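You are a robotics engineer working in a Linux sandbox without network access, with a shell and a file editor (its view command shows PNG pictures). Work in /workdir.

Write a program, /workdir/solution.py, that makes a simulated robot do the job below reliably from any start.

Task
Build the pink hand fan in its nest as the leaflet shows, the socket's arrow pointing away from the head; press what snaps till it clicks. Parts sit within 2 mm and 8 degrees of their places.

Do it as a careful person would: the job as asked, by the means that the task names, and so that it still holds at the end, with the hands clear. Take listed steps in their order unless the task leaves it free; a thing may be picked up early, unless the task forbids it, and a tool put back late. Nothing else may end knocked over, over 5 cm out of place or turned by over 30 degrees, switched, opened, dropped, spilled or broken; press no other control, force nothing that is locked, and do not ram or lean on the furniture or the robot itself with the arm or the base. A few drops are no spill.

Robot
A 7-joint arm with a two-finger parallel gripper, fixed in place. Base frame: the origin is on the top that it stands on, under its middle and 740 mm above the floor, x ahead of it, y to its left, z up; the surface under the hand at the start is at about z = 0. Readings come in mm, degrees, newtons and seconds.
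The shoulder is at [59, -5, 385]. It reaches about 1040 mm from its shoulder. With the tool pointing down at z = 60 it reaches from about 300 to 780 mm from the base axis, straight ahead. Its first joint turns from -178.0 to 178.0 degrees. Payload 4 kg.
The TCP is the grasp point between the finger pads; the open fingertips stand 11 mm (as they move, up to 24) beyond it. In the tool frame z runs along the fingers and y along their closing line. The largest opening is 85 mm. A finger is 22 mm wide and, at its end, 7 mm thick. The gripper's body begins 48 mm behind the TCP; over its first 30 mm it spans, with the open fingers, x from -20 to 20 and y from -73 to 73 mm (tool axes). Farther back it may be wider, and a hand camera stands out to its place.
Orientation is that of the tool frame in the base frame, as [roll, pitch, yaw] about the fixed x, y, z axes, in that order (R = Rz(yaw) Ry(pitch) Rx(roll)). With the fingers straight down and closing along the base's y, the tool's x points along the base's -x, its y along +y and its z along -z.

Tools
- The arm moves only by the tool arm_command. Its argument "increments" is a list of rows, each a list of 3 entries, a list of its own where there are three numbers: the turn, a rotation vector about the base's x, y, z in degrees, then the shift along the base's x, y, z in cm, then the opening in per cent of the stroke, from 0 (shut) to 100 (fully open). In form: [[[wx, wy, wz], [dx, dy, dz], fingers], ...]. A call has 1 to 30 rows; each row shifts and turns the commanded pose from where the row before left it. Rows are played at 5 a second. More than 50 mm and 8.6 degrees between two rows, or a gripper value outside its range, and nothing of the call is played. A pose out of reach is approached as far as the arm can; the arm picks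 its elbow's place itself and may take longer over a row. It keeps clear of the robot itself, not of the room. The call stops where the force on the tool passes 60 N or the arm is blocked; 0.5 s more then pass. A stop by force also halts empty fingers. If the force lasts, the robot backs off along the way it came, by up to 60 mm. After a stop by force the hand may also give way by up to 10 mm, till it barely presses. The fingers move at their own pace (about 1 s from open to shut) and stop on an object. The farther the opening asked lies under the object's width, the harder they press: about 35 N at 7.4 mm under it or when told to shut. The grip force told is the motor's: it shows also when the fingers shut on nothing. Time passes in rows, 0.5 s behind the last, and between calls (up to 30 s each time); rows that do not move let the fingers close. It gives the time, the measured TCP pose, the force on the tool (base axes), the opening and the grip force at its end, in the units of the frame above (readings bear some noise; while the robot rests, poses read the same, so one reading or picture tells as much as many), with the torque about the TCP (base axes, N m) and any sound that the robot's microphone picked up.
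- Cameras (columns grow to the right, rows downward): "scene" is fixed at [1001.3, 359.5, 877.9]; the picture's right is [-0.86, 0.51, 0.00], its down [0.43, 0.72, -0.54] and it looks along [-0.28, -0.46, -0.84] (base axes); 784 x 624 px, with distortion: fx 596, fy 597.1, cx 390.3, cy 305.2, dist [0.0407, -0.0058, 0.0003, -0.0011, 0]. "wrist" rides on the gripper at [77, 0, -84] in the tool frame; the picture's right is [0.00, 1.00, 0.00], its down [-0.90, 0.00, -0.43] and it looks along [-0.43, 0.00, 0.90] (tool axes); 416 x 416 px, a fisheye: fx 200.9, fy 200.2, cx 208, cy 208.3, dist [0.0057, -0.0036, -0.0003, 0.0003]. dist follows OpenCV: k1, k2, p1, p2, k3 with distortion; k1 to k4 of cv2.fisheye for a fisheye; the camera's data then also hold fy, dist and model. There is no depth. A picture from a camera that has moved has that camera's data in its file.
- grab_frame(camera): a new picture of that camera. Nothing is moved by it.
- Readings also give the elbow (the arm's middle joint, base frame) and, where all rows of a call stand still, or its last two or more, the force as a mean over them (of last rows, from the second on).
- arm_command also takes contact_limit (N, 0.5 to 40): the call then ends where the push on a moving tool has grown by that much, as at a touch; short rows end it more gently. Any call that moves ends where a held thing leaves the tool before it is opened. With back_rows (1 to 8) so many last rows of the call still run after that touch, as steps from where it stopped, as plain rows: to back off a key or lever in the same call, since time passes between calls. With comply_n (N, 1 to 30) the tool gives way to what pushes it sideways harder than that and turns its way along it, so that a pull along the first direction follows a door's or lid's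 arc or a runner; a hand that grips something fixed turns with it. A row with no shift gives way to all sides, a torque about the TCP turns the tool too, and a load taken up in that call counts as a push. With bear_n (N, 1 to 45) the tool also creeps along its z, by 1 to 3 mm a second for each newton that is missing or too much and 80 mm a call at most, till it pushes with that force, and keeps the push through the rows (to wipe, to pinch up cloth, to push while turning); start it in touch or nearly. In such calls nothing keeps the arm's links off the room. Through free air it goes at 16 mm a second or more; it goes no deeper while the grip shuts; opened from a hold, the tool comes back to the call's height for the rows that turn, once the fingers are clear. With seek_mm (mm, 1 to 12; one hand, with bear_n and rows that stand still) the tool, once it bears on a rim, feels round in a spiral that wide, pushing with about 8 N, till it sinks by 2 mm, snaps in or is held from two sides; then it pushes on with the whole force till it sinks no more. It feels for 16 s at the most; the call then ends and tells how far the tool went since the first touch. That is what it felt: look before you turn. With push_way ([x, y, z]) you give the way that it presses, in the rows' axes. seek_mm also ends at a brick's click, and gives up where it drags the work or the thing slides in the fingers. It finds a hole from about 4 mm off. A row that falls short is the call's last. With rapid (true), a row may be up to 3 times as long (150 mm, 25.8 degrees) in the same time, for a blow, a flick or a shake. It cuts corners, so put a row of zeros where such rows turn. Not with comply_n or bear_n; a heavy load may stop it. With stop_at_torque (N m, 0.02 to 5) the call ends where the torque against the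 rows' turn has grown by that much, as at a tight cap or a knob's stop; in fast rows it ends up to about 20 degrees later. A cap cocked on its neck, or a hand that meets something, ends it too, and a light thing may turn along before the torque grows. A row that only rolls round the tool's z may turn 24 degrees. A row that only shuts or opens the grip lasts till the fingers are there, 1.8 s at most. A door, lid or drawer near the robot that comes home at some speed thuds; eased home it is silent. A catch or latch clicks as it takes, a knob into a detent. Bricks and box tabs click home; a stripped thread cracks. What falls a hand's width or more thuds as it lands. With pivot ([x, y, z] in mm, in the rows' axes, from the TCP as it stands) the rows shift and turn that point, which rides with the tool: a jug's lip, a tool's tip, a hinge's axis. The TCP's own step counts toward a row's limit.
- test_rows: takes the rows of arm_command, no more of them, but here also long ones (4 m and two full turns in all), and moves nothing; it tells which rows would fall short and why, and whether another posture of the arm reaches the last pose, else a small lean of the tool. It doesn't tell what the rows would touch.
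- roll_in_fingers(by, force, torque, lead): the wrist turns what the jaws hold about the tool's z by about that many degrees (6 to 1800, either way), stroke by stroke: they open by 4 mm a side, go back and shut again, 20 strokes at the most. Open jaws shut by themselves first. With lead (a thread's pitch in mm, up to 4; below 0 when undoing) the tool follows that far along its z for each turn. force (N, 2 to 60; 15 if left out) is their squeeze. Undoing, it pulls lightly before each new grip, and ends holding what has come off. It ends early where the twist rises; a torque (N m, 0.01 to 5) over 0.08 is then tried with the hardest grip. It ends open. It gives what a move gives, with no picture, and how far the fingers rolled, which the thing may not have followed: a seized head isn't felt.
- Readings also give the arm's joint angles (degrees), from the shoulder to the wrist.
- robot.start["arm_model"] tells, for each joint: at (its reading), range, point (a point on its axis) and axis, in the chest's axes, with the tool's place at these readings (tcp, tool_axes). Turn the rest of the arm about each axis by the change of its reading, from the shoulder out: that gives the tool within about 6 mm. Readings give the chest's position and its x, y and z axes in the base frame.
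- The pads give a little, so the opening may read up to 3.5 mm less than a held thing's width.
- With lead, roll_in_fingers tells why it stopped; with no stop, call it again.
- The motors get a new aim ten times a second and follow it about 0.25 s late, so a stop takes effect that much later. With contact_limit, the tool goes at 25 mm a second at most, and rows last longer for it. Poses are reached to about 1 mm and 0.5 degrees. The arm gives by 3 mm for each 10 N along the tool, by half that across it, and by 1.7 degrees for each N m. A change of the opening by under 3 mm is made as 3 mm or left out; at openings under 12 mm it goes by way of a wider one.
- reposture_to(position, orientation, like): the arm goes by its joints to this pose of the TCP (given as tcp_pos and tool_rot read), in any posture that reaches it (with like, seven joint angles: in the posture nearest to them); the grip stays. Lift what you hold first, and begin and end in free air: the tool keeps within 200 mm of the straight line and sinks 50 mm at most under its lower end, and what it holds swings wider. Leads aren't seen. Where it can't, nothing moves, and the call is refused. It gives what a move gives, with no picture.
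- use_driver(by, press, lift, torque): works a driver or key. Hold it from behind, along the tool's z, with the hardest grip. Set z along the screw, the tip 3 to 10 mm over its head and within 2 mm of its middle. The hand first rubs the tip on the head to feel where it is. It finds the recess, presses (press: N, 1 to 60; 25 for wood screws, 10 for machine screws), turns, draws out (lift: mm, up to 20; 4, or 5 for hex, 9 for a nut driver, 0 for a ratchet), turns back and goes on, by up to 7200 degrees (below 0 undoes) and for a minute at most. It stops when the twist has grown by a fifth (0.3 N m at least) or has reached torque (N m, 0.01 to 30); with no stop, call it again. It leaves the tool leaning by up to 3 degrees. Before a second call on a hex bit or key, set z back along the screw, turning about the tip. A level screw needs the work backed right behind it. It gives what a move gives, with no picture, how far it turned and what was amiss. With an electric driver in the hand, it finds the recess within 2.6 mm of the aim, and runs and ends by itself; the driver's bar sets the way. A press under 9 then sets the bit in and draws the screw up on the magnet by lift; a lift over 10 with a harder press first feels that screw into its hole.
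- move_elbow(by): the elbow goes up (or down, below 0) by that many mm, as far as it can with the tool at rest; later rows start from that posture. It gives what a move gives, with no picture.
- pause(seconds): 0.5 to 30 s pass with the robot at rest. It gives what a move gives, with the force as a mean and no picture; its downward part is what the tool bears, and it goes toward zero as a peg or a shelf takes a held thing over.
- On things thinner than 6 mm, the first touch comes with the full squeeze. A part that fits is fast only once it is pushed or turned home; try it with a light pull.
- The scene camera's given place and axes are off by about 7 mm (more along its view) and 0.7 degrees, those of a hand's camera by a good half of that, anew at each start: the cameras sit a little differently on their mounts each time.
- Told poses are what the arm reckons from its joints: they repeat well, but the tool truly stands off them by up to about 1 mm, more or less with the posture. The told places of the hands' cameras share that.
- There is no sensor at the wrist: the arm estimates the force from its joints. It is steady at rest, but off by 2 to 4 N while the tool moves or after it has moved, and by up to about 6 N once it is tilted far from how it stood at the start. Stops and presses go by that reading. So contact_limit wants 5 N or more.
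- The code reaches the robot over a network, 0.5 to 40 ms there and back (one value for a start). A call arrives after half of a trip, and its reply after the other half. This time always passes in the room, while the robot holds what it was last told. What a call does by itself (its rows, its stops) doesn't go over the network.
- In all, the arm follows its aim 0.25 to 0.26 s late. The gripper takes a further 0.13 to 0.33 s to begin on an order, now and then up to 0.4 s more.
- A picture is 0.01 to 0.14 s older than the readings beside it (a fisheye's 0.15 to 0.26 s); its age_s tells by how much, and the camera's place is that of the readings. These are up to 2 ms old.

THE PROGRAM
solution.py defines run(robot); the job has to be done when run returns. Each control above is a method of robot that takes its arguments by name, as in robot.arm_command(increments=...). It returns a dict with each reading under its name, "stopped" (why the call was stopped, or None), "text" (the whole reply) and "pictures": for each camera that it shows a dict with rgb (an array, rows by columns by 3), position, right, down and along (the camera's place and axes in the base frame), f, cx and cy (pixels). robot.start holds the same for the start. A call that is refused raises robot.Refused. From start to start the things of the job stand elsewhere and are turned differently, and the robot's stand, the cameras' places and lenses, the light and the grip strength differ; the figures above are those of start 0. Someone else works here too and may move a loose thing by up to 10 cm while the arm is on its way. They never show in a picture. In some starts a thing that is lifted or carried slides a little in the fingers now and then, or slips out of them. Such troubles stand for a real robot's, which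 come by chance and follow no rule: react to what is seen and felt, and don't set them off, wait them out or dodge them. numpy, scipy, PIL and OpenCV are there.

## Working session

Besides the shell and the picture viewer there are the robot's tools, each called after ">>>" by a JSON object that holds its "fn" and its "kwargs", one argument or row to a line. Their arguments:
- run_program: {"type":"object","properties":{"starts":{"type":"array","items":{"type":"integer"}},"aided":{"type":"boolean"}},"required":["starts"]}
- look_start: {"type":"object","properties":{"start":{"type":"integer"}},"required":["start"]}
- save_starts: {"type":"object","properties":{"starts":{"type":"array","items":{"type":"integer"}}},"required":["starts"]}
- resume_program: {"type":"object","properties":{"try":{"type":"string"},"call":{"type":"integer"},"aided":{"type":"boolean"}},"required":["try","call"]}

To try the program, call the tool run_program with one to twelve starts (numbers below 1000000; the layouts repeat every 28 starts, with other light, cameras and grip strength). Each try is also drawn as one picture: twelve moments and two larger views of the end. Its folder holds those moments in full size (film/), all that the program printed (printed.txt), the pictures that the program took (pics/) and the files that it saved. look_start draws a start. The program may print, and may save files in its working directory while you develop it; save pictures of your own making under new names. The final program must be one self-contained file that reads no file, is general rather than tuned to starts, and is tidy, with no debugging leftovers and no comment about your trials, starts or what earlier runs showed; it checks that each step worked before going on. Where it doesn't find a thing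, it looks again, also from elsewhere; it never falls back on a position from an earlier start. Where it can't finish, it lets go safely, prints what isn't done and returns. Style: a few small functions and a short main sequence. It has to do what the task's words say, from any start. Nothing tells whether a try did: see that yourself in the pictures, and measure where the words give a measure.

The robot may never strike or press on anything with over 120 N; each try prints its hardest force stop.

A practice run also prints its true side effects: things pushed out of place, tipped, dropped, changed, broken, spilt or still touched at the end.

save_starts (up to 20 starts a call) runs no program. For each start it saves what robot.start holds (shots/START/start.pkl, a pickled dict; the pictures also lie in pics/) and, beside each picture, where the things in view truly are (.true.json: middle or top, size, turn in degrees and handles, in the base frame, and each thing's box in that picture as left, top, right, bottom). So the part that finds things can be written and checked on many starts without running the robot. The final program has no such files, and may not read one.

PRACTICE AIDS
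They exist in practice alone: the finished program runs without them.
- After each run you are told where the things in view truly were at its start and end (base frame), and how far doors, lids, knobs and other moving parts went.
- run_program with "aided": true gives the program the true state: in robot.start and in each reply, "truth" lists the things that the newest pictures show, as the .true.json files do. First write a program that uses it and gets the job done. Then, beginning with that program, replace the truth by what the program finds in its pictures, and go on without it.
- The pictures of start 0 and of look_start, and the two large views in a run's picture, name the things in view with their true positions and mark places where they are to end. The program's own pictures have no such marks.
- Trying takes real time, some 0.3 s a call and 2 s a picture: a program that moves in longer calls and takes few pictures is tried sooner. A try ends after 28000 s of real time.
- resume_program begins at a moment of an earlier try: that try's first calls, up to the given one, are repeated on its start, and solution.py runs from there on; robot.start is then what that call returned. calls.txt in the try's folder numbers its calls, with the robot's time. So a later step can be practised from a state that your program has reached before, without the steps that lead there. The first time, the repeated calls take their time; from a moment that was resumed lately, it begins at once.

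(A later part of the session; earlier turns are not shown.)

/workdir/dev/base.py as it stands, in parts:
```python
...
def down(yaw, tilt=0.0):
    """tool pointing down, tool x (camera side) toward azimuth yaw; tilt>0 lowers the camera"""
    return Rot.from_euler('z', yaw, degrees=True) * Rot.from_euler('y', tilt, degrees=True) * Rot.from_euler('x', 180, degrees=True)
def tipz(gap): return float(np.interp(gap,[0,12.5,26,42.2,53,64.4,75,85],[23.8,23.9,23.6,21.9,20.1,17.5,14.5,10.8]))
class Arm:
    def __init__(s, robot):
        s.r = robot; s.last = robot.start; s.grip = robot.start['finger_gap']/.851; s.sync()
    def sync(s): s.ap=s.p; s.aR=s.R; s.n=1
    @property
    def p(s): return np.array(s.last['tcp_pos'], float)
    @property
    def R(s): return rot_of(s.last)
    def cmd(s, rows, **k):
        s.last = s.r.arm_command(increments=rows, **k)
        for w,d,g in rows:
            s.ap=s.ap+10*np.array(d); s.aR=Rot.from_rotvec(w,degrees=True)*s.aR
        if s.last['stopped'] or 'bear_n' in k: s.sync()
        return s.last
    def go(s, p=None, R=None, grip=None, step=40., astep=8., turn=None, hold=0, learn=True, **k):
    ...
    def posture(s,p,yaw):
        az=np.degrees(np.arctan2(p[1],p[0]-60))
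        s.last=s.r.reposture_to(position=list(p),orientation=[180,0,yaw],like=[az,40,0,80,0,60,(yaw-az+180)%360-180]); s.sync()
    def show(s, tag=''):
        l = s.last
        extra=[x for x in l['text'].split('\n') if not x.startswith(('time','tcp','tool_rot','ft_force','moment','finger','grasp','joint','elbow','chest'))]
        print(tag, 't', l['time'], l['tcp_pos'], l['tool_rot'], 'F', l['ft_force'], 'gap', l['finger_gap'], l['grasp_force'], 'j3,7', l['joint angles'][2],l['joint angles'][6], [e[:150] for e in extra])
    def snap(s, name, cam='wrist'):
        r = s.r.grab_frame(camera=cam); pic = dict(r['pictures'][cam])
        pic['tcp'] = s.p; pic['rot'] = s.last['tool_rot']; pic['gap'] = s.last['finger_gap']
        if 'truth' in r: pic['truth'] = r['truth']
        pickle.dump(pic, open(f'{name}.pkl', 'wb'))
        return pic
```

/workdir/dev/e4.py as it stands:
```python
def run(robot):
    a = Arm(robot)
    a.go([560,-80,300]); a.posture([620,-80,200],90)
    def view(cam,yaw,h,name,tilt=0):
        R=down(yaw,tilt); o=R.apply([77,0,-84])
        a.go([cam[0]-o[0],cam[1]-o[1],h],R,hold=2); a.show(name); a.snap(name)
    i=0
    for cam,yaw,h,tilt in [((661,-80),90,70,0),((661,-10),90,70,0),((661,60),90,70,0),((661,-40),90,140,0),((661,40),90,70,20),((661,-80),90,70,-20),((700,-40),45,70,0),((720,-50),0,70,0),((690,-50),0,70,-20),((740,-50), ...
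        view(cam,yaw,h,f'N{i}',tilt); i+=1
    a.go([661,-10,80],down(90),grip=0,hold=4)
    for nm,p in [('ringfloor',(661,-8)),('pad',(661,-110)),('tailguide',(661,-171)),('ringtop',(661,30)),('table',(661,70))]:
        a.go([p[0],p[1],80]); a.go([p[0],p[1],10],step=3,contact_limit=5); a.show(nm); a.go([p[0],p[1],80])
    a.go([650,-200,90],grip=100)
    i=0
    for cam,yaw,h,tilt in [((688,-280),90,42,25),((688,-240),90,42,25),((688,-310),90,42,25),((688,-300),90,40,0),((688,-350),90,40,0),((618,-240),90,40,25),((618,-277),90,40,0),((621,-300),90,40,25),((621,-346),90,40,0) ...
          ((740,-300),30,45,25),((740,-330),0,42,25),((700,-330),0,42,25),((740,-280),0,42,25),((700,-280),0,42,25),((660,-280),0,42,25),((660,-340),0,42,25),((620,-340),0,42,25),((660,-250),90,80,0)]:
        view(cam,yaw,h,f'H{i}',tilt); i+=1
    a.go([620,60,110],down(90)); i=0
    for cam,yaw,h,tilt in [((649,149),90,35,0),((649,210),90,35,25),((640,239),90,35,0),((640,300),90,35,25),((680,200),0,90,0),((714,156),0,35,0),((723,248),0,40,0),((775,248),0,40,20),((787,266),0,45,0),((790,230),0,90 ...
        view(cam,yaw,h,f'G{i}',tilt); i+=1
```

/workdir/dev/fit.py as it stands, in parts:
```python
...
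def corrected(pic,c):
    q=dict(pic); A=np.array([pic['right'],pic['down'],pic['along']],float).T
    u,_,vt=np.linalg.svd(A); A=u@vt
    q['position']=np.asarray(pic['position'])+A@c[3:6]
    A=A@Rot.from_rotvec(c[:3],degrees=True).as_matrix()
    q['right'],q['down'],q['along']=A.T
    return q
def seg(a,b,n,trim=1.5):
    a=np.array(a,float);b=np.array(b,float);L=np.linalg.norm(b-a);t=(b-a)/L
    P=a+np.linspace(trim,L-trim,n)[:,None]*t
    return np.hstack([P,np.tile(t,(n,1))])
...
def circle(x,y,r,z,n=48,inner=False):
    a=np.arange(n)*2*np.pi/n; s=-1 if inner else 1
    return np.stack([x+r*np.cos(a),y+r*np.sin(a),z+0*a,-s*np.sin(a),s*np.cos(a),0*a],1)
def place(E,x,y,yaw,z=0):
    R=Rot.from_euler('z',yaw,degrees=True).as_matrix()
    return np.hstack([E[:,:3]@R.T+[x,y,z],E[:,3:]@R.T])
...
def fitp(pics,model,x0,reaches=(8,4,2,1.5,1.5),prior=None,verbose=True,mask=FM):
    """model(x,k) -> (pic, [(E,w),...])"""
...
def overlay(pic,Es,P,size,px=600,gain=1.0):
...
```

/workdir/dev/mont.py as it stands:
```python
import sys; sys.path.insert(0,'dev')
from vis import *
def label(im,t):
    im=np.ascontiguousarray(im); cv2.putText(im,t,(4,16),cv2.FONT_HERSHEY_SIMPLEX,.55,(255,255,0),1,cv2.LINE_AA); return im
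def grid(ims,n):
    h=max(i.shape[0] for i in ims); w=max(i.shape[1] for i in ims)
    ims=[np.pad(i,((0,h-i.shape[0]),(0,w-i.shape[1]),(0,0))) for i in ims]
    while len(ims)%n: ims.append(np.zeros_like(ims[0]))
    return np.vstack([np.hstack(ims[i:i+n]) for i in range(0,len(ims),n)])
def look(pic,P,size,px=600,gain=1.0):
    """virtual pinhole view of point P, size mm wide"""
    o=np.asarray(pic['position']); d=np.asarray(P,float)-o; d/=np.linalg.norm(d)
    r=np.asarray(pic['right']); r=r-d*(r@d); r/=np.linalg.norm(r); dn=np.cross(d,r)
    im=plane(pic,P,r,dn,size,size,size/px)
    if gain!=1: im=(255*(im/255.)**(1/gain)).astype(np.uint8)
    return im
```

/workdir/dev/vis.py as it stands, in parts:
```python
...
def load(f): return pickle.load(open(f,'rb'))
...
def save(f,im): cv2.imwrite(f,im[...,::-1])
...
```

```bash
cd /workdir; cat runs/007_start0/printed.txt | cut -c1-190
```

```text
N0 t 16.9 [661.8, -156.3, 69.5] [-179.7, -0.1, 90.3] F [0.1, -0.3, -0.1] gap 85.1 0.1 j3,7 0.5 105.4 ['mean force: [0.46, -0.6, 0.08]']
N1 t 18.2 [660.7, -86.7, 70.1] [179.8, 0.0, 90.3] F [0.5, -0.5, 0.5] gap 85.1 0.0 j3,7 2.1 100.3 ['mean force: [0.2, 0.24, 0.14]']
N2 t 19.5 [661.1, -16.8, 70.5] [179.9, 0.0, 90.1] F [-0.4, -0.4, 0.1] gap 85.1 0.1 j3,7 2.2 93.6 ['mean force: [-0.52, -0.12, 0.17]']
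N3 t 21.2 [661.3, -117.2, 139.9] [179.9, 0.0, 90.1] F [-1.5, 2.0, -0.2] gap 85.1 0.0 j3,7 0.9 101.9 ['mean force: [-1.12, 1.67, -0.02]']
N4 t 22.7 [661.2, -60.6, 69.9] [179.9, 20.1, 89.7] F [-1.3, -1.3, 1.3] gap 85.1 0.1 j3,7 16.3 80.2 ['mean force: [-1.03, -0.73, 0.65]']
N5 t 24.9 [660.9, -122.7, 69.9] [-179.8, -20.1, 90.0] F [-1.2, 0.6, -1.0] gap 85.1 0.1 j3,7 -11.9 115.4 ['mean force: [-1.16, 0.59, -0.76]']
N6 t 27.2 [645.9, -94.5, 70.3] [179.9, -0.4, 44.9] F [-0.6, -0.3, 0.4] gap 85.1 0.1 j3,7 11.2 63.6 ['mean force: [-0.88, -0.55, 0.71]']
N7 t 29.3 [642.9, -49.8, 70.1] [180.0, -0.2, 0.2] F [-0.4, 0.1, -0.4] gap 85.1 0.1 j3,7 21.6 22.7 ['mean force: [-0.33, 0.16, -0.59]']
N8 t 30.9 [646.1, -50.5, 70.4] [-180.0, -20.0, 0.1] F [-1.1, -0.8, 0.7] gap 85.1 0.0 j3,7 10.5 54.6 ['mean force: [-1.05, -0.66, 0.09]']
N9 t 33.1 [638.6, -50.1, 59.4] [-180.0, 19.9, 0.0] F [0.3, 0.0, 0.8] gap 85.1 0.1 j3,7 16.9 10.6 ['mean force: [0.18, 0.09, 1.12]']
N10 t 36.4 [661.2, -126.6, 100.1] [179.9, -0.1, 90.1] F [1.1, 1.3, -0.3] gap 85.1 0.0 j3,7 -5.8 98.3 ['mean force: [1.01, 0.49, -0.67]']
N11 t 38.6 [674.3, -73.8, 69.1] [179.9, -0.2, 134.9] F [0.4, -0.7, -0.3] gap 85.1 0.1 j3,7 -14.6 131.8 ['mean force: [0.26, -0.61, -0.2]']
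N12 t 40.3 [691.9, -66.6, 69.0] [-180.0, 0.0, 160.2] F [-1.3, -1.4, 0.1] gap 85.1 0.0 j3,7 -20.5 153.4 ['mean force: [-1.41, -1.47, -0.13]']
N13 t 43.0 [660.5, -106.5, 69.6] [-179.9, 0.0, 90.0] F [-0.1, 1.2, -1.2] gap 85.1 0.0 j3,7 -5.6 96.0 ['mean force: [-0.26, 1.23, -0.9]']
ringfloor t 49.9 [660.8, -7.2, 31.5] [-179.8, 0.2, 89.9] F [-0.5, 0.5, 2.2] gap 0.0 28.0 j3,7 -3.7 87.3 ["stopped in row 19: the force on the tool changed by as much as was asked; the comman
pad t 55.0 [661.6, -110.2, 48.6] [-179.8, 0.1, 89.9] F [0.8, 0.4, 1.4] gap 0.0 28.1 j3,7 -5.5 95.9 ["stopped in row 13: the force on the tool changed by as much as was asked; the commanded p
tailguide t 59.5 [661.0, -170.9, 56.5] [-179.9, 0.0, 89.9] F [0.0, -0.2, 2.0] gap 0.0 28.0 j3,7 -6.7 101.2 ["stopped in row 10: the force on the tool changed by as much as was asked; the com
ringtop t 66.3 [661.5, 29.5, 31.6] [-179.8, 0.0, 89.9] F [-1.1, -1.0, 1.0] gap 0.0 28.6 j3,7 -6.1 82.1 ["stopped in row 19: the force on the tool changed by as much as was asked; the command
table t 73.3 [661.3, 69.0, 23.5] [-179.9, 0.0, 89.9] F [-0.5, 0.1, 2.6] gap 0.0 28.3 j3,7 -6.4 78.3 ["stopped in row 21: the force on the tool changed by as much as was asked; the commanded 
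H0 t 78.8 [688.2, -385.0, 42.1] [180.0, 25.2, 89.9] F [1.2, -0.4, 1.8] gap 85.1 0.1 j3,7 6.7 98.2 ['mean force: [1.29, -1.12, 1.08]']
H1 t 79.9 [688.0, -344.7, 42.2] [180.0, 25.2, 89.9] F [-0.9, 1.0, 0.8] gap 85.1 0.0 j3,7 7.4 93.9 ['mean force: [-0.56, 1.16, 0.79]']
H2 t 81.3 [687.9, -415.0, 41.9] [180.0, 25.2, 89.9] F [-0.1, 0.3, 0.3] gap 85.1 0.0 j3,7 5.6 101.4 ['mean force: [0.1, -0.59, 0.47]']
H3 t 83.8 [687.5, -377.5, 40.4] [179.7, -0.1, 90.2] F [0.3, 0.0, -0.3] gap 85.1 0.0 j3,7 -9.2 120.4 ['mean force: [-0.1, 0.1, -0.35]']
H4 t 84.9 [686.4, -385.4, 40.0] [179.7, 0.0, 90.1] F [-0.9, 0.4, 0.1] gap 85.1 0.2 j3,7 -7.3 121.7 ['out of reach, approached as far as the arm can: row 1 (row 1: joint 4 at its end (1 is at
H5 t 87.5 [616.8, -308.9, 41.1] [179.8, 25.2, 90.1] F [-0.6, 0.6, 1.2] gap 85.1 0.1 j3,7 12.6 87.8 ['mean force: [-0.9, 0.24, 1.14]']
H6 t 89.2 [617.0, -322.2, 40.2] [179.8, 0.2, 90.2] F [-1.7, -0.6, 1.5] gap 85.1 0.0 j3,7 -8.7 114.6 ['mean force: [-1.3, -0.36, 1.28]']
H7 t 90.9 [620.3, -377.2, 40.6] [179.8, 25.0, 90.0] F [-0.7, 0.6, 0.6] gap 85.1 0.0 j3,7 10.7 95.2 ['mean force: [-0.84, 0.72, 0.52]']
H8 t 92.6 [620.4, -398.5, 40.2] [-180.0, 0.1, 89.7] F [-1.1, -0.1, 1.4] gap 85.1 0.1 j3,7 -9.7 120.9 ['mean force: [-1.21, 0.22, 1.57]']
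H9 t 94.3 [623.7, -433.5, 40.2] [-180.0, 24.9, 90.1] F [0.3, -0.3, 1.0] gap 85.1 0.1 j3,7 7.7 100.8 ['mean force: [0.34, -0.56, 1.02]']
H10 t 95.7 [689.5, -446.5, 40.9] [-180.0, 24.9, 90.1] F [-0.9, -0.8, 0.5] gap 85.1 0.0 j3,7 5.1 106.0 ['mean force: [-0.51, -0.78, 0.65]']
H11 t 97.6 [559.0, -368.9, 45.4] [-180.0, 24.9, 90.1] F [0.8, 0.3, 1.5] gap 85.1 0.1 j3,7 13.6 92.5 ['mean force: [0.09, 0.31, 1.27]']
H12 t 99.3 [555.5, -382.3, 45.1] [-180.0, 0.2, 90.2] F [-0.6, 1.3, 0.6] gap 85.1 0.0 j3,7 -11.6 119.4 ['mean force: [-0.8, 1.15, 0.91]']
H13 t 102.0 [639.3, -343.8, 45.0] [-179.4, 22.9, 35.6] F [0.0, 1.2, 0.8] gap 85.1 0.0 j3,7 11.4 58.3 ['out of reach, approached as far as the arm can: row 9 (row 9: joint 4 at its end (1 is 
H14 t 103.2 [635.4, -339.9, 45.3] [-179.6, 22.8, 32.0] F [1.4, 0.4, 1.3] gap 85.1 0.1 j3,7 11.1 55.2 ['out of reach, approached as far as the arm can: row 1 (row 1: joint 4 at its end (1 is 
H15 t 104.8 [594.9, -338.6, 44.5] [-179.6, 23.0, 28.2] F [0.0, 0.1, 0.7] gap 85.1 0.1 j3,7 10.2 50.3 ['mean force: [-0.68, 0.47, 0.7]']
H16 t 106.1 [635.4, -287.9, 44.5] [-179.5, 23.3, 24.4] F [-0.2, 0.3, 2.2] gap 85.1 0.0 j3,7 10.0 44.1 ['mean force: [0.21, 0.77, 2.63]']
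H17 t 107.5 [594.8, -286.7, 43.5] [-179.5, 23.4, 21.4] F [-0.2, 0.1, 1.5] gap 85.1 0.0 j3,7 9.7 41.0 ['mean force: [-0.69, -0.26, 1.32]']
H18 t 108.8 [555.8, -286.0, 43.7] [-179.5, 23.5, 18.8] F [-0.9, 0.0, 0.4] gap 85.1 0.0 j3,7 9.8 39.0 ['mean force: [-0.75, -0.14, 0.28]']
H19 t 110.2 [554.6, -345.6, 43.7] [-179.6, 23.5, 16.5] F [-0.3, 0.1, 1.9] gap 85.1 0.0 j3,7 10.4 42.3 ['mean force: [-0.33, -0.2, 1.99]']
H20 t 111.3 [515.1, -344.5, 43.3] [-179.7, 24.1, 14.2] F [-0.6, 1.0, 1.4] gap 85.1 0.1 j3,7 10.9 40.8 ['mean force: [-1.24, 0.96, 1.04]']
H21 t 114.6 [660.1, -331.5, 81.9] [174.8, -0.4, 101.6] F [0.1, 0.7, 0.3] gap 85.1 0.0 j3,7 -20.1 123.9 ['mean force: [-0.32, 0.6, 0.27]']
G0 t 118.9 [649.6, 69.3, 35.6] [176.1, -0.5, 98.8] F [0.7, 0.4, 0.1] gap 85.1 0.1 j3,7 -11.9 80.9 ['mean force: [0.83, 0.76, -0.3]']
G1 t 120.6 [649.2, 102.0, 36.1] [-179.8, 24.1, 98.4] F [0.6, -1.4, -1.1] gap 85.1 0.1 j3,7 6.4 62.1 ['mean force: [0.4, -1.44, -0.74]']
G2 t 122.3 [640.3, 159.2, 36.2] [176.9, -0.2, 96.6] F [0.3, -0.1, -0.3] gap 85.1 0.0 j3,7 -9.1 72.2 ['mean force: [0.02, -0.09, -0.2]']
G3 t 124.1 [640.2, 193.0, 36.6] [-179.6, 24.6, 96.7] F [0.9, -0.9, 0.6] gap 85.1 0.0 j3,7 5.1 56.8 ['mean force: [0.78, -1.08, 0.8]']
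G4 t 127.4 [602.9, 199.2, 92.1] [177.7, -0.4, 5.2] F [-1.3, -0.6, 0.5] gap 85.1 0.1 j3,7 13.7 -7.3 ['mean force: [-1.17, -0.56, 0.67]']
G5 t 128.7 [636.6, 155.0, 36.4] [178.0, -0.2, 4.8] F [-0.9, -0.9, 0.8] gap 85.1 0.1 j3,7 12.3 -2.8 ['mean force: [-0.39, -0.85, 0.12]']
G6 t 130.2 [646.0, 247.2, 41.3] [178.4, -0.4, 3.8] F [0.4, -0.4, 0.1] gap 85.1 0.1 j3,7 13.3 -12.1 ['mean force: [-0.18, -0.51, 0.73]']
G7 t 131.8 [666.7, 246.2, 41.2] [179.4, 14.5, 3.9] F [0.3, 0.9, 1.8] gap 85.1 0.0 j3,7 8.3 -15.1 ['out of reach, approached as far as the arm can: row 3 (row 3: the arm is stretched; short b
G8 t 133.5 [703.6, 264.9, 46.1] [178.1, -4.6, 3.3] F [-1.5, -0.3, 0.7] gap 85.1 0.0 j3,7 13.7 -15.6 ['mean force: [-1.01, -0.17, 0.18]']
G9 t 134.8 [707.2, 229.8, 90.4] [178.7, -3.9, 2.7] F [0.2, 0.7, -0.7] gap 85.1 0.0 j3,7 13.1 -12.5 ['mean force: [-0.13, 0.49, -0.29]']
G10 t 136.2 [696.0, 179.4, 60.6] [178.8, -3.5, 2.6] F [-0.1, -0.7, 0.9] gap 85.1 0.0 j3,7 11.9 -7.9 ['mean force: [0.1, -0.62, 0.36]']
G11 t 137.3 [728.7, 179.5, 80.6] [179.0, -3.1, 2.1] F [-0.2, 0.1, -0.5] gap 85.1 0.0 j3,7 12.2 -8.6 ['mean force: [0.03, -0.48, 0.13]']
G12 t 138.6 [697.1, 139.2, 75.6] [179.3, -2.7, 2.0] F [0.5, -0.6, 0.3] gap 85.1 0.1 j3,7 11.2 -4.5 ['mean force: [-0.11, -0.83, 0.09]']
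G13 t 139.9 [669.5, 179.3, 65.8] [179.4, -2.4, 1.4] F [-0.6, -0.2, 0.9] gap 85.1 0.1 j3,7 11.2 -8.5 ['mean force: [-0.43, -0.19, 0.74]']
G14 t 141.3 [698.0, 214.2, 70.0] [179.3, -2.2, 1.4] F [-0.7, -0.7, 0.5] gap 85.1 0.0 j3,7 11.9 -12.0 ['mean force: [-0.24, -0.3, 0.67]']
```

```bash
cd /workdir; cat > dev/c2.py <<'EOF'
from fit import *
np.set_printoptions(suppress=True,linewidth=200)
D='runs/007_start0/'
names=[f'N{i}' for i in range(14)]
pics=[load(D+n+'.pkl') for n in names]
def plate(L,W,z): return np.vstack([seg((-L/2+30,-W/2,z),(L/2,-W/2,z),50),seg((L/2,-W/2,z),(L/2,W/2,z),40),seg((L/2,W/2,z),(-L/2+30,W/2,z),50)])
def mod(x): return [(plate(220,x[9],x[10]),(1,0,0)),(circle(x[11],0,x[12],x[10],60),(1,0,0))]
def model(x,k):
    return corrected(pics[k],x[:6]),[(place(E,*x[6:9]),w) for E,w in mod(x)]
x=fitp(pics,model,[0,0,0,-2.7,1,4,664,-80,90,90,8,72,28],reaches=(14,10,6,4,2,1.5,1.5))
print(x.round(2))
np.save('v/cal007.npy',x)
for k in range(14):
    m=lambda y,_: (corrected(pics[k],x[:6]),[(place(E,*y),w) for E,w in mod(x)])
    y=fitp([0],m,[*x[6:9],0],reaches=(2,1.5),verbose=False); print(names[k],(y-[*x[6:9],0]).round(2))
save('v/a.png',grid([overlay(model(x,k)[0],[e for e,w in model(x,k)[1]],(661,-40,5),200,640,1.5) for k in (0,1,2,4,7,9)],3))
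EOF
python3 dev/c2.py
```

```text
med|res| ['0.17(126)', '0.19(200)', '0.15(191)', '0.21(200)', '0.36(192)', '0.50(187)', '0.34(200)', '0.24(177)', '0.14(162)', '0.11(148)', '0.81(194)', '0.24(190)', '0.15(181)', '0.09(200)']
[ -0.06   0.04  -0.14  -2.36   2.29   6.32 664.72 -81.36  90.09  90.86   7.68  64.73  28.76]
N0 [ 0.01  0.37 -0.06  0.28]
N1 [ 0.14  0.19 -0.07 -0.25]
N2 [ 0.08 -0.05 -0.03 -0.15]
N3 [-0.14 -0.42 -0.07  0.07]
N4 [-0.39 -0.07 -0.08  0.04]
N5 [-0.55  0.48 -0.01 -0.58]
N6 [ 0.07 -0.46  0.17  0.04]
N7 [0.13 0.14 0.19 0.02]
N8 [-0.06  0.02 -0.01 -0.03]
N9 [ 0.05  0.04  0.09 -0.12]
N10 [ 0.53  0.89 -0.1   0.5 ]
N11 [-0.3   0.11 -0.22 -0.18]
N12 [ 0.04  0.04 -0.21 -0.06]
N13 [ 0.01  0.01 -0.02 -0.02]
```

View /workdir/v/a.png

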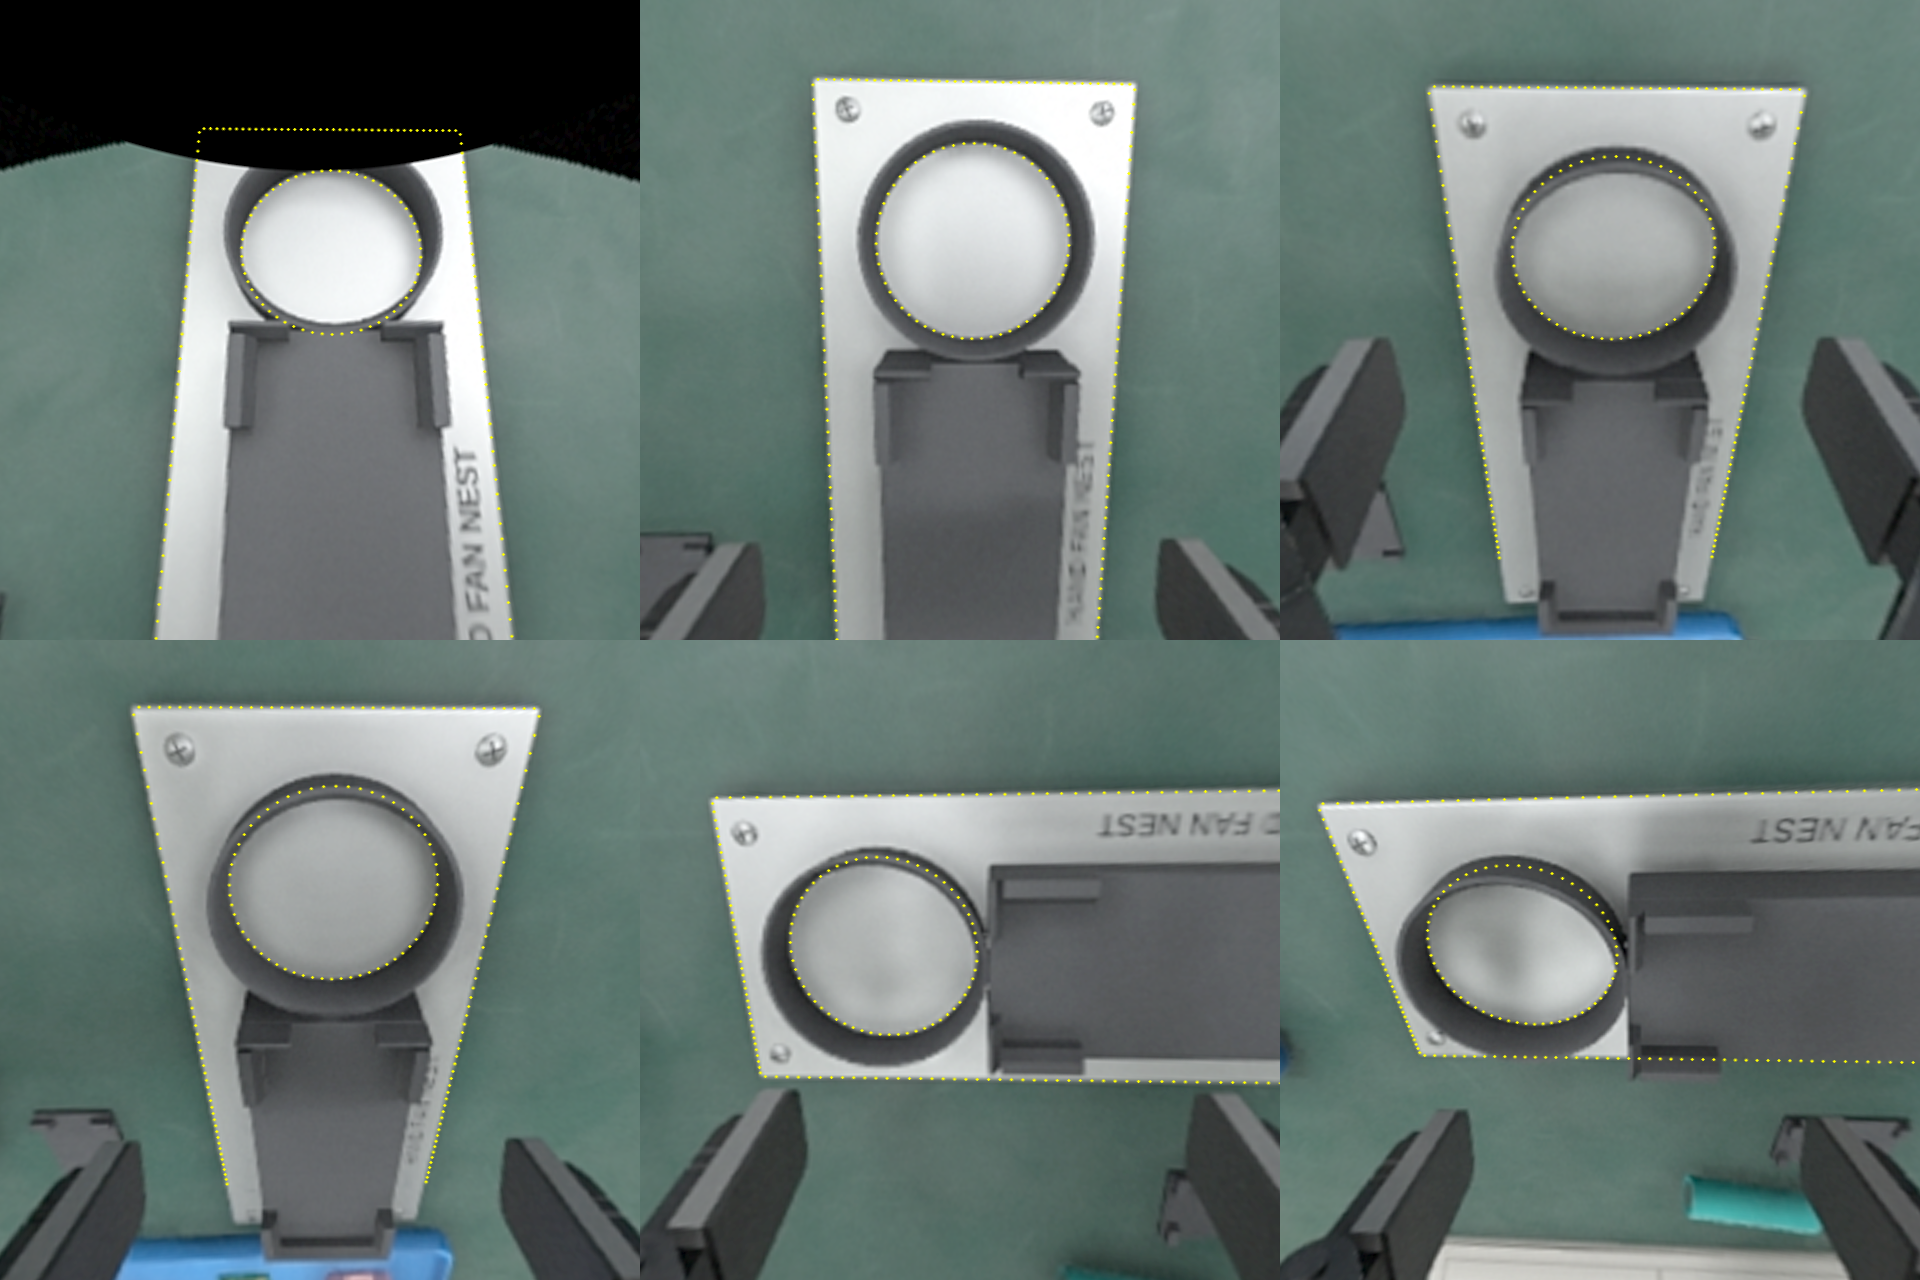

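```bash
cd /workdir; cat > dev/e5.py <<'EOF'
def run(robot):
    a = Arm(robot)
    a.go([560,-80,300]); a.posture([620,-80,200],90)
    def view(cam,yaw,h,name,tilt=0):
        R=down(yaw,tilt); o=R.apply([77,0,-84])
        a.go([cam[0]-o[0],cam[1]-o[1],h],R); print('aim',a.ap.round(2))
        for j in range(4):
            a.show(name); p=a.snap(name+f'_{j}'); print('     cam',p['position'],p['age_s']); a.last=robot.pause(seconds=.5)
    i=0
    for cam,yaw,h,tilt in [((661,-10),90,70,0),((661,-50),90,100,0),((720,-50),0,70,0),((661,-50),90,100,0),((661,-10),90,70,0),((620,-40),160,70,0),((661,-10),90,70,0),((661,-10),90,75,0),((666,-10),90,70,0)]:
        view(cam,yaw,h,f'N{i}',tilt); i+=1
EOF
cat dev/base.py dev/e5.py > solution.py
```

```text
(no output)
```

>>> {"fn": "run_program", "kwargs": {
  "starts": [0],
  "aided": true
}}

```text
start 0: the program ran to its end; ended at 67 s after 83 calls; force stops 0; side effects: none; picture: runs/008_start0/film.png
truly, at the start (base frame, mm): ribbed handle shell middle [688.0, -318.0, 11.0], turned 93.0 degrees; charging socket block middle [693.0, -428.0, 14.0], turned 93.0 degrees; fan battery cell middle [514.0, -111.0, 9.0], turned 78.0 degrees; switch board middle [618.0, -277.0, 10.0], turned 93.0 degrees; head housing middle [778.0, 170.0, 31.0], turned 94.0 degrees; small motor middle [787.0, 266.0, 19.0], turned 94.0 degrees; front grille middle [649.0, 149.0, 8.0], turned 94.0 degrees; cell clip middle [621.0, -347.0, 11.0], turned 93.0 degrees; button cap middle [624.0, -416.0, 10.0], turned 93.0 degrees; loose impeller middle [723.0, 248.0, 12.0], turned 94.0 degrees; display cap middle [714.0, 156.0, 8.0], turned 94.0 degrees; front ring middle [640.0, 239.0, 9.0], turned 94.0 degrees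; handle cover middle [556.0, -349.0, 13.0], turned 93.0 degrees; hand fan leaflet middle [341.0, -136.0, 133.0], turned 89.0 degrees; handle parts tray middle [624.0, -346.0, 7.0], turned 93.0 degrees
truly, at the end (base frame, mm): ribbed handle shell middle [688.0, -318.0, 11.0], turned 93.0 degrees; charging socket block middle [693.0, -428.0, 14.0], turned 93.0 degrees; fan battery cell middle [514.0, -111.0, 9.0], turned 78.0 degrees; switch board middle [618.0, -277.0, 10.0], turned 93.0 degrees; head housing middle [778.0, 170.0, 31.0], turned 94.0 degrees; small motor middle [787.0, 266.0, 19.0], turned 94.0 degrees; front grille middle [649.0, 149.0, 8.0], turned 94.0 degrees; cell clip middle [621.0, -347.0, 11.0], turned 93.0 degrees; button cap middle [624.0, -416.0, 10.0], turned 93.0 degrees; loose impeller middle [723.0, 248.0, 12.0], turned 94.0 degrees; display cap middle [714.0, 156.0, 8.0], turned 94.0 degrees; front ring middle [640.0, 239.0, 9.0], turned 94.0 degrees; handle cover middle [556.0, -349.0, 13.0], turned 93.0 degrees; handle parts tray middle [624.0, -346.0, 7.0], turned 93.0 degrees; head parts tray middle [711.0, 198.0, 7.0], turned 94.0 degrees; hand fan leaflet middle [341.0, -136.0, 133.0], turned 89.0 degrees
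, 160.0] F [-0.2, -0.4, 0.7] gap 85.1 0.1 j3,7 -14.8 156.7 ['mean force: [-0.19, -0.47, 0.68]']
     cam [619.9 -39.  153.9] 0.231
N5 t 48.8 [692.1, -65.9, 69.4] [180.0, -0.1, 160.0] F [-0.2, -0.4, 0.7] gap 85.1 0.1 j3,7 -14.8 156.7 ['mean force: [-0.2, -0.46, 0.7]']
     cam [619.9 -39.  153.8] 0.221
N5 t 49.8 [692.1, -65.9, 69.5] [180.0, -0.1, 160.0] F [-0.2, -0.5, 0.6] gap 85.1 0.1 j3,7 -14.8 156.7 ['mean force: [-0.21, -0.47, 0.7]']
     cam [619.9 -39.  153.8] 0.243
aim [660.95 -87.08  69.98]
N6 t 53.2 [660.6, -87.6, 69.8] [-179.9, -0.2, 89.7] F [-0.1, 0.1, 1.6] gap 85.1 0.0 j3,7 1.2 99.3 []
     cam [661.1 -10.1 154.2] 0.216
N6 t 54.2 [660.8, -87.6, 69.7] [-179.9, -0.2, 89.9] F [-0.2, 0.2, 1.7] gap 85.1 0.0 j3,7 1.1 99.4 ['mean force: [-0.19, 0.17, 1.62]']
     cam [661.  -10.1 154. ] 0.238
N6 t 55.2 [660.8, -87.6, 69.7] [-179.9, -0.2, 89.9] F [-0.2, 0.2, 1.6] gap 85.1 0.1 j3,7 1.1 99.4 ['mean force: [-0.19, 0.16, 1.61]']
     cam [661.  -10.1 154.1] 0.228
N6 t 56.2 [660.8, -87.6, 69.7] [-179.9, -0.2, 89.9] F [-0.1, 0.2, 1.6] gap 85.1 0.0 j3,7 1.1 99.4 ['mean force: [-0.19, 0.16, 1.61]']
     cam [661.  -10.1 154.1] 0.217
aim [661.04 -86.92  75.  ]
N7 t 57.9 [661.3, -86.4, 75.0] [-180.0, -0.2, 89.9] F [-0.2, -0.5, 0.1] gap 85.1 0.1 j3,7 1.1 99.3 []
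     cam [661.2  -9.2 159.3] 0.232
N7 t 59.0 [661.1, -86.5, 74.6] [-179.9, -0.2, 89.9] F [-0.2, -0.6, -0.1] gap 85.1 0.1 j3,7 1.1 99.3 ['mean force: [-0.18, -0.53, -0.02]']
     cam [661.1  -9.3 158.9] 0.221
N7 t 60.0 [661.1, -86.5, 74.7] [-179.9, -0.2, 89.9] F [-0.2, -0.6, 0.1] gap 85.1 0.1 j3,7 1.1 99.3 ['mean force: [-0.21, -0.53, 0.0]']
     cam [661.1  -9.4 159. ] 0.244
N7 t 61.0 [661.1, -86.5, 74.6] [-179.9, -0.2, 89.9] F [-0.3, -0.5, 0.0] gap 85.1 0.0 j3,7 1.1 99.3 ['mean force: [-0.23, -0.55, 0.03]']
     cam [661.1  -9.3 159. ] 0.233
aim [665.94 -86.98  70.  ]
N8 t 62.7 [665.5, -86.8, 70.0] [-179.9, -0.2, 89.9] F [-1.0, -0.8, 0.4] gap 85.1 0.0 j3,7 1.1 99.2 []
     cam [665.7  -9.7 154.5] 0.225
N8 t 63.7 [665.2, -86.8, 69.9] [-179.9, -0.2, 89.9] F [-1.0, -0.7, 0.4] gap 85.1 0.0 j3,7 1.1 99.2 ['mean force: [-1.01, -0.75, 0.36]']
     cam [665.4  -9.8 154.3] 0.214
N8 t 64.8 [665.2, -86.9, 69.8] [-179.9, -0.2, 89.9] F [-1.0, -0.7, 0.4] gap 85.1 0.0 j3,7 1.1 99.2 ['mean force: [-0.99, -0.75, 0.37]']
     cam [665.4  -9.8 154.3] 0.237
N8 t 65.8 [665.2, -86.8, 69.8] [-179.9, -0.2, 89.9] F [-0.9, -0.8, 0.4] gap 85.1 0.0 j3,7 1.1 99.2 ['mean force: [-1.0, -0.74, 0.36]']
     cam [665.4  -9.8 154.3] 0.216
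```

```bash
cd /workdir; cat runs/008_start0/printed.txt | cut -c1-120; cat > dev/c3.py <<'EOF'
from fit import *
np.set_printoptions(suppress=True,linewidth=200)
D='runs/008_start0/'
x=np.load('v/cal007.npy')
def plate(L,W,z): return np.vstack([seg((-L/2+30,-W/2,z),(L/2,-W/2,z),50),seg((L/2,-W/2,z),(L/2,W/2,z),40),seg((L/2,W/2,z),(-L/2+30,W/2,z),50)])
def mod(x): return [(plate(220,x[9],x[10]),(1,0,0)),(circle(x[11],0,x[12],x[10],60),(1,0,0))]
for i in range(9):
  for j in range(4):
    pic=load(D+f'N{i}_{j}.pkl')
    m=lambda y,_: (corrected(pic,x[:6]),[(place(E,*y),w) for E,w in mod(x)])
    y=fitp([0],m,[*x[6:9],0],reaches=(3,2,1.5),verbose=False); print(i,j,(y-[*x[6:9],0]).round(2),end=' | ')
  print()
EOF
python3 dev/c3.py
```

```text
aim [661.6  -86.65  70.15]
N0 t 16.5 [662.2, -86.3, 70.3] [-179.9, -0.1, 89.8] F [1.1, -0.5, 0.8] gap 85.1 0.1 j3,7 1.6 99.5 []
     cam [662.2  -9.4 154.7] 0.241
N0 t 17.5 [661.5, -86.2, 70.4] [180.0, -0.1, 89.8] F [0.9, -0.2, 0.1] gap 85.1 0.1 j3,7 1.6 99.5 ['mean force: [0.76, -0
     cam [661.4  -9.1 154.6] 0.23
N0 t 18.5 [661.5, -86.2, 70.3] [180.0, -0.1, 89.8] F [0.8, -0.2, 0.1] gap 85.1 0.0 j3,7 1.6 99.5 ['mean force: [0.82, -0
     cam [661.4  -9.1 154.6] 0.22
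N0 t 19.5 [661.5, -86.2, 70.3] [180.0, -0.1, 89.8] F [0.8, -0.2, 0.2] gap 85.1 0.1 j3,7 1.6 99.5 ['mean force: [0.82, -0
     cam [661.4  -9.1 154.6] 0.242
aim [ 660.93 -126.9   100.03]
N1 t 21.5 [660.8, -126.7, 100.1] [179.9, -0.2, 90.4] F [-0.5, -0.7, -1.3] gap 85.1 0.1 j3,7 0.8 103.2 []
     cam [660.1 -49.6 184.4] 0.244
N1 t 22.6 [660.6, -126.8, 100.0] [-180.0, -0.2, 90.4] F [-0.8, -0.7, -1.4] gap 85.1 0.0 j3,7 0.9 103.2 ['mean force: [-0
     cam [659.9 -49.6 184.3] 0.234
N1 t 23.6 [660.6, -126.8, 99.9] [-180.0, -0.2, 90.4] F [-0.8, -0.8, -1.4] gap 85.1 0.1 j3,7 0.9 103.2 ['mean force: [-0.
     cam [659.9 -49.7 184.3] 0.213
N1 t 24.6 [660.6, -126.8, 99.9] [-180.0, -0.2, 90.4] F [-0.7, -0.7, -1.4] gap 85.1 0.0 j3,7 0.9 103.2 ['mean force: [-0.
     cam [659.9 -49.7 184.3] 0.226
aim [642.9  -49.95  69.87]
N2 t 28.5 [642.6, -49.8, 69.5] [-179.9, 0.0, -0.1] F [0.0, 0.5, -1.3] gap 85.1 0.1 j3,7 22.2 23.0 []
     cam [719.1 -49.5 154.1] 0.213
N2 t 29.5 [642.8, -49.7, 69.6] [-179.9, 0.0, 0.1] F [0.2, -0.1, -1.6] gap 85.1 0.0 j3,7 22.2 23.1 ['mean force: [0.16, -
     cam [719.3 -49.1 154.2] 0.236
N2 t 30.5 [642.8, -49.7, 69.6] [-179.9, 0.0, 0.1] F [0.2, -0.1, -1.6] gap 85.1 0.0 j3,7 22.2 23.1 ['mean force: [0.14, -
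     cam [719.3 -49.2 154.2] 0.225
N2 t 31.5 [642.8, -49.7, 69.6] [-179.9, 0.0, 0.1] F [0.1, -0.1, -1.5] gap 85.1 0.2 j3,7 22.2 23.1 ['mean force: [0.13, -
     cam [719.3 -49.1 154.2] 0.238
aim [ 660.9  -126.96   99.98]
N3 t 35.5 [660.5, -126.8, 99.9] [-180.0, -0.3, 90.1] F [-0.3, 0.7, 0.4] gap 85.1 0.0 j3,7 0.7 103.1 []
     cam [660.  -50.1 184.3] 0.225
N3 t 36.5 [660.5, -126.9, 99.9] [-180.0, -0.3, 89.9] F [-0.6, 0.9, 0.2] gap 85.1 0.1 j3,7 0.8 102.9 ['mean force: [-0.6,
     cam [660.5 -49.9 184.4] 0.238
N3 t 37.5 [660.6, -126.9, 100.0] [-180.0, -0.3, 89.9] F [-0.7, 0.8, 0.1] gap 85.1 0.0 j3,7 0.8 102.9 ['mean force: [-0.6
     cam [660.5 -50.  184.5] 0.227
N3 t 38.5 [660.6, -126.9, 100.0] [-180.0, -0.3, 89.9] F [-0.7, 0.9, 0.1] gap 85.1 0.2 j3,7 0.8 102.9 ['mean force: [-0.6
     cam [660.5 -49.9 184.4] 0.217
aim [660.97 -87.1   69.97]
N4 t 40.4 [660.8, -87.6, 69.8] [-179.9, -0.2, 89.9] F [0.7, 0.2, 0.1] gap 85.1 0.1 j3,7 0.9 99.2 []
     cam [660.7 -10.4 154.1] 0.218
N4 t 41.4 [660.8, -87.2, 69.6] [-180.0, -0.3, 89.9] F [0.5, 0.4, 0.1] gap 85.1 0.0 j3,7 0.8 99.3 ['mean force: [0.51, 0.
     cam [660.7 -10.1 154.2] 0.231
N4 t 42.5 [660.8, -87.2, 69.7] [-180.0, -0.3, 89.9] F [0.5, 0.4, 0.1] gap 85.1 0.0 j3,7 0.8 99.3 ['mean force: [0.5, 0.3
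     cam [660.7 -10.1 154.2] 0.244
N4 t 43.5 [660.9, -87.2, 69.7] [-180.0, -0.3, 89.9] F [0.6, 0.4, 0.1] gap 85.1 0.0 j3,7 0.8 99.3 ['mean force: [0.52, 0.
     cam [660.7 -10.1 154.3] 0.223
aim [692.33 -66.3   69.89]
N5 t 46.8 [692.2, -66.1, 69.2] [-180.0, -0.1, 160.2] F [-0.1, -0.5, 0.7] gap 85.1 0.1 j3,7 -14.8 156.9 []
     cam [619.9 -39.4 153.6] 0.242
N5 t 47.8 [692.2, -65.9, 69.6] [180.0, -0.1, 160.0] F [-0.2, -0.4, 0.7] gap 85.1 0.1 j3,7 -14.8 156.7 ['mean force: [-0.
     cam [619.9 -39.  153.9] 0.231
N5 t 48.8 [692.1, -65.9, 69.4] [180.0, -0.1, 160.0] F [-0.2, -0.4, 0.7] gap 85.1 0.1 j3,7 -14.8 156.7 ['mean force: [-0.
     cam [619.9 -39.  153.8] 0.221
N5 t 49.8 [692.1, -65.9, 69.5] [180.0, -0.1, 160.0] F [-0.2, -0.5, 0.6] gap 85.1 0.1 j3,7 -14.8 156.7 ['mean force: [-0.
     cam [619.9 -39.  153.8] 0.243
aim [660.95 -87.08  69.98]
N6 t 53.2 [660.6, -87.6, 69.8] [-179.9, -0.2, 89.7] F [-0.1, 0.1, 1.6] gap 85.1 0.0 j3,7 1.2 99.3 []
     cam [661.1 -10.1 154.2] 0.216
N6 t 54.2 [660.8, -87.6, 69.7] [-179.9, -0.2, 89.9] F [-0.2, 0.2, 1.7] gap 85.1 0.0 j3,7 1.1 99.4 ['mean force: [-0.19, 
     cam [661.  -10.1 154. ] 0.238
N6 t 55.2 [660.8, -87.6, 69.7] [-179.9, -0.2, 89.9] F [-0.2, 0.2, 1.6] gap 85.1 0.1 j3,7 1.1 99.4 ['mean force: [-0.19, 
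     cam [661.  -10.1 154.1] 0.228
N6 t 56.2 [660.8, -87.6, 69.7] [-179.9, -0.2, 89.9] F [-0.1, 0.2, 1.6] gap 85.1 0.0 j3,7 1.1 99.4 ['mean force: [-0.19, 
     cam [661.  -10.1 154.1] 0.217
aim [661.04 -86.92  75.  ]
N7 t 57.9 [661.3, -86.4, 75.0] [-180.0, -0.2, 89.9] F [-0.2, -0.5, 0.1] gap 85.1 0.1 j3,7 1.1 99.3 []
     cam [661.2  -9.2 159.3] 0.232
N7 t 59.0 [661.1, -86.5, 74.6] [-179.9, -0.2, 89.9] F [-0.2, -0.6, -0.1] gap 85.1 0.1 j3,7 1.1 99.3 ['mean force: [-0.18
     cam [661.1  -9.3 158.9] 0.221
N7 t 60.0 [661.1, -86.5, 74.7] [-179.9, -0.2, 89.9] F [-0.2, -0.6, 0.1] gap 85.1 0.1 j3,7 1.1 99.3 ['mean force: [-0.21,
     cam [661.1  -9.4 159. ] 0.244
N7 t 61.0 [661.1, -86.5, 74.6] [-179.9, -0.2, 89.9] F [-0.3, -0.5, 0.0] gap 85.1 0.0 j3,7 1.1 99.3 ['mean force: [-0.23,
     cam [661.1  -9.3 159. ] 0.233
aim [665.94 -86.98  70.  ]
N8 t 62.7 [665.5, -86.8, 70.0] [-179.9, -0.2, 89.9] F [-1.0, -0.8, 0.4] gap 85.1 0.0 j3,7 1.1 99.2 []
     cam [665.7  -9.7 154.5] 0.225
N8 t 63.7 [665.2, -86.8, 69.9] [-179.9, -0.2, 89.9] F [-1.0, -0.7, 0.4] gap 85.1 0.0 j3,7 1.1 99.2 ['mean force: [-1.01,
     cam [665.4  -9.8 154.3] 0.214
N8 t 64.8 [665.2, -86.9, 69.8] [-179.9, -0.2, 89.9] F [-1.0, -0.7, 0.4] gap 85.1 0.0 j3,7 1.1 99.2 ['mean force: [-0.99,
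     cam [665.4  -9.8 154.3] 0.237
N8 t 65.8 [665.2, -86.8, 69.8] [-179.9, -0.2, 89.9] F [-0.9, -0.8, 0.4] gap 85.1 0.0 j3,7 1.1 99.2 ['mean force: [-1.0, 
     cam [665.4  -9.8 154.3] 0.216
0 0 [ 3.34 -0.85 -0.04 -3.64] | 0 1 [-0.14 -0.09 -0.06 -0.05] | 0 2 [-0.21 -0.06 -0.06 -0.07] | 0 3 [-0.21 -0.05 -0.07 -0.06] | 
1 0 [-0.25  1.18  0.44  0.43] | 1 1 [-0.39  0.38 -0.06 -0.16] | 1 2 [-0.39  0.28 -0.06 -0.1 ] | 1 3 [-0.39  0.29 -0.06 -0.11] | 
2 0 [-0.96 -0.4  -0.82  0.09] | 2 1 [-0.02  0.13  0.02  0.07] | 2 2 [-0.01  0.07  0.02  0.09] | 2 3 [-0.04  0.16  0.02  0.03] | 
3 0 [-0.68  0.28  0.95 -0.14] | 3 1 [-0.25  0.46 -0.08 -0.15] | 3 2 [-0.28  0.36 -0.1  -0.11] | 3 3 [-0.26  0.45 -0.09 -0.22] | 
4 0 [ 0.67  0.12 -0.08 -1.1 ] | 4 1 [-0.05  0.04 -0.05 -0.01] | 4 2 [-0.13  0.07 -0.06 -0.09] | 4 3 [-0.15  0.06 -0.06  0.  ] | 
5 0 [ 0.9  -0.14  0.84 -0.89] | 5 1 [-0.03  0.43 -0.12 -0.41] | 5 2 [-0.06  0.47 -0.12 -0.41] | 5 3 [-0.06  0.44 -0.12 -0.5 ] | 
6 0 [ 0.85 -0.33 -0.61 -0.15] | 6 1 [-0.01  0.08 -0.08 -0.14] | 6 2 [-0.02  0.06 -0.07 -0.12] | 6 3 [-0.04  0.07 -0.08 -0.1 ] | 
7 0 [ 0.13  0.66 -0.01  0.38] | 7 1 [-0.19  0.02 -0.06 -0.33] | 7 2 [-0.24 -0.12 -0.07 -0.32] | 7 3 [-0.22  0.   -0.06 -0.31] | 
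8 0 [ 0.48  0.25 -0.01 -1.08] | 8 1 [-0.12 -0.17 -0.05 -0.03] | 8 2 [-0.18 -0.18 -0.05 -0.04] | 8 3 [-0.18 -0.19 -0.04 -0.07] | 
```

```bash
cd /workdir; python3 - <<'EOF'
s=open('dev/base.py').read()
s=s.replace("if s.last['stopped'] or 'bear_n' in k: s.sync()","if s.last['stopped'] or 'bear_n' in k or 'out of reach' in s.last['text']: s.sync()")
s=s.replace("        r = s.r.grab_frame(camera=cam)","        s.last=s.r.pause(seconds=.6)\n        r = s.r.grab_frame(camera=cam)")
s=s.replace("class Arm:","def span(p,R): return np.linalg.norm(np.array(p)-R.apply([0,0,309.5])-[60,0,385])\nclass Arm:")
open('dev/base.py','w').write(s)
s=open('dev/e4.py').read()
s=s.replace("        a.go([cam[0]-o[0],cam[1]-o[1],h],R,hold=2); a.show(name); a.snap(name)","        p=[cam[0]-o[0],cam[1]-o[1],h]\n        if span(p,R)>724: print(name,'too far',span(p,R)); return\n        a.go(p,R); a.show(name); a.snap(name)")
s=s.replace("[('ringfloor',(661,-8)),('pad',(661,-110)),('tailguide',(661,-171)),('ringtop',(661,30)),('table',(661,70))]","[('ringtop',(664.7,19))]")
s=s.replace("((740,-300),30,45,25),((740,-330),0,42,25)","((700,-300),30,45,25),((720,-330),0,42,20)").replace("((740,-280),0,42,25)","((730,-280),0,42,25)")
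open('dev/e4.py','w').write(s)
EOF
cat dev/base.py dev/e4.py > solution.py
```

```text
(no output)
```

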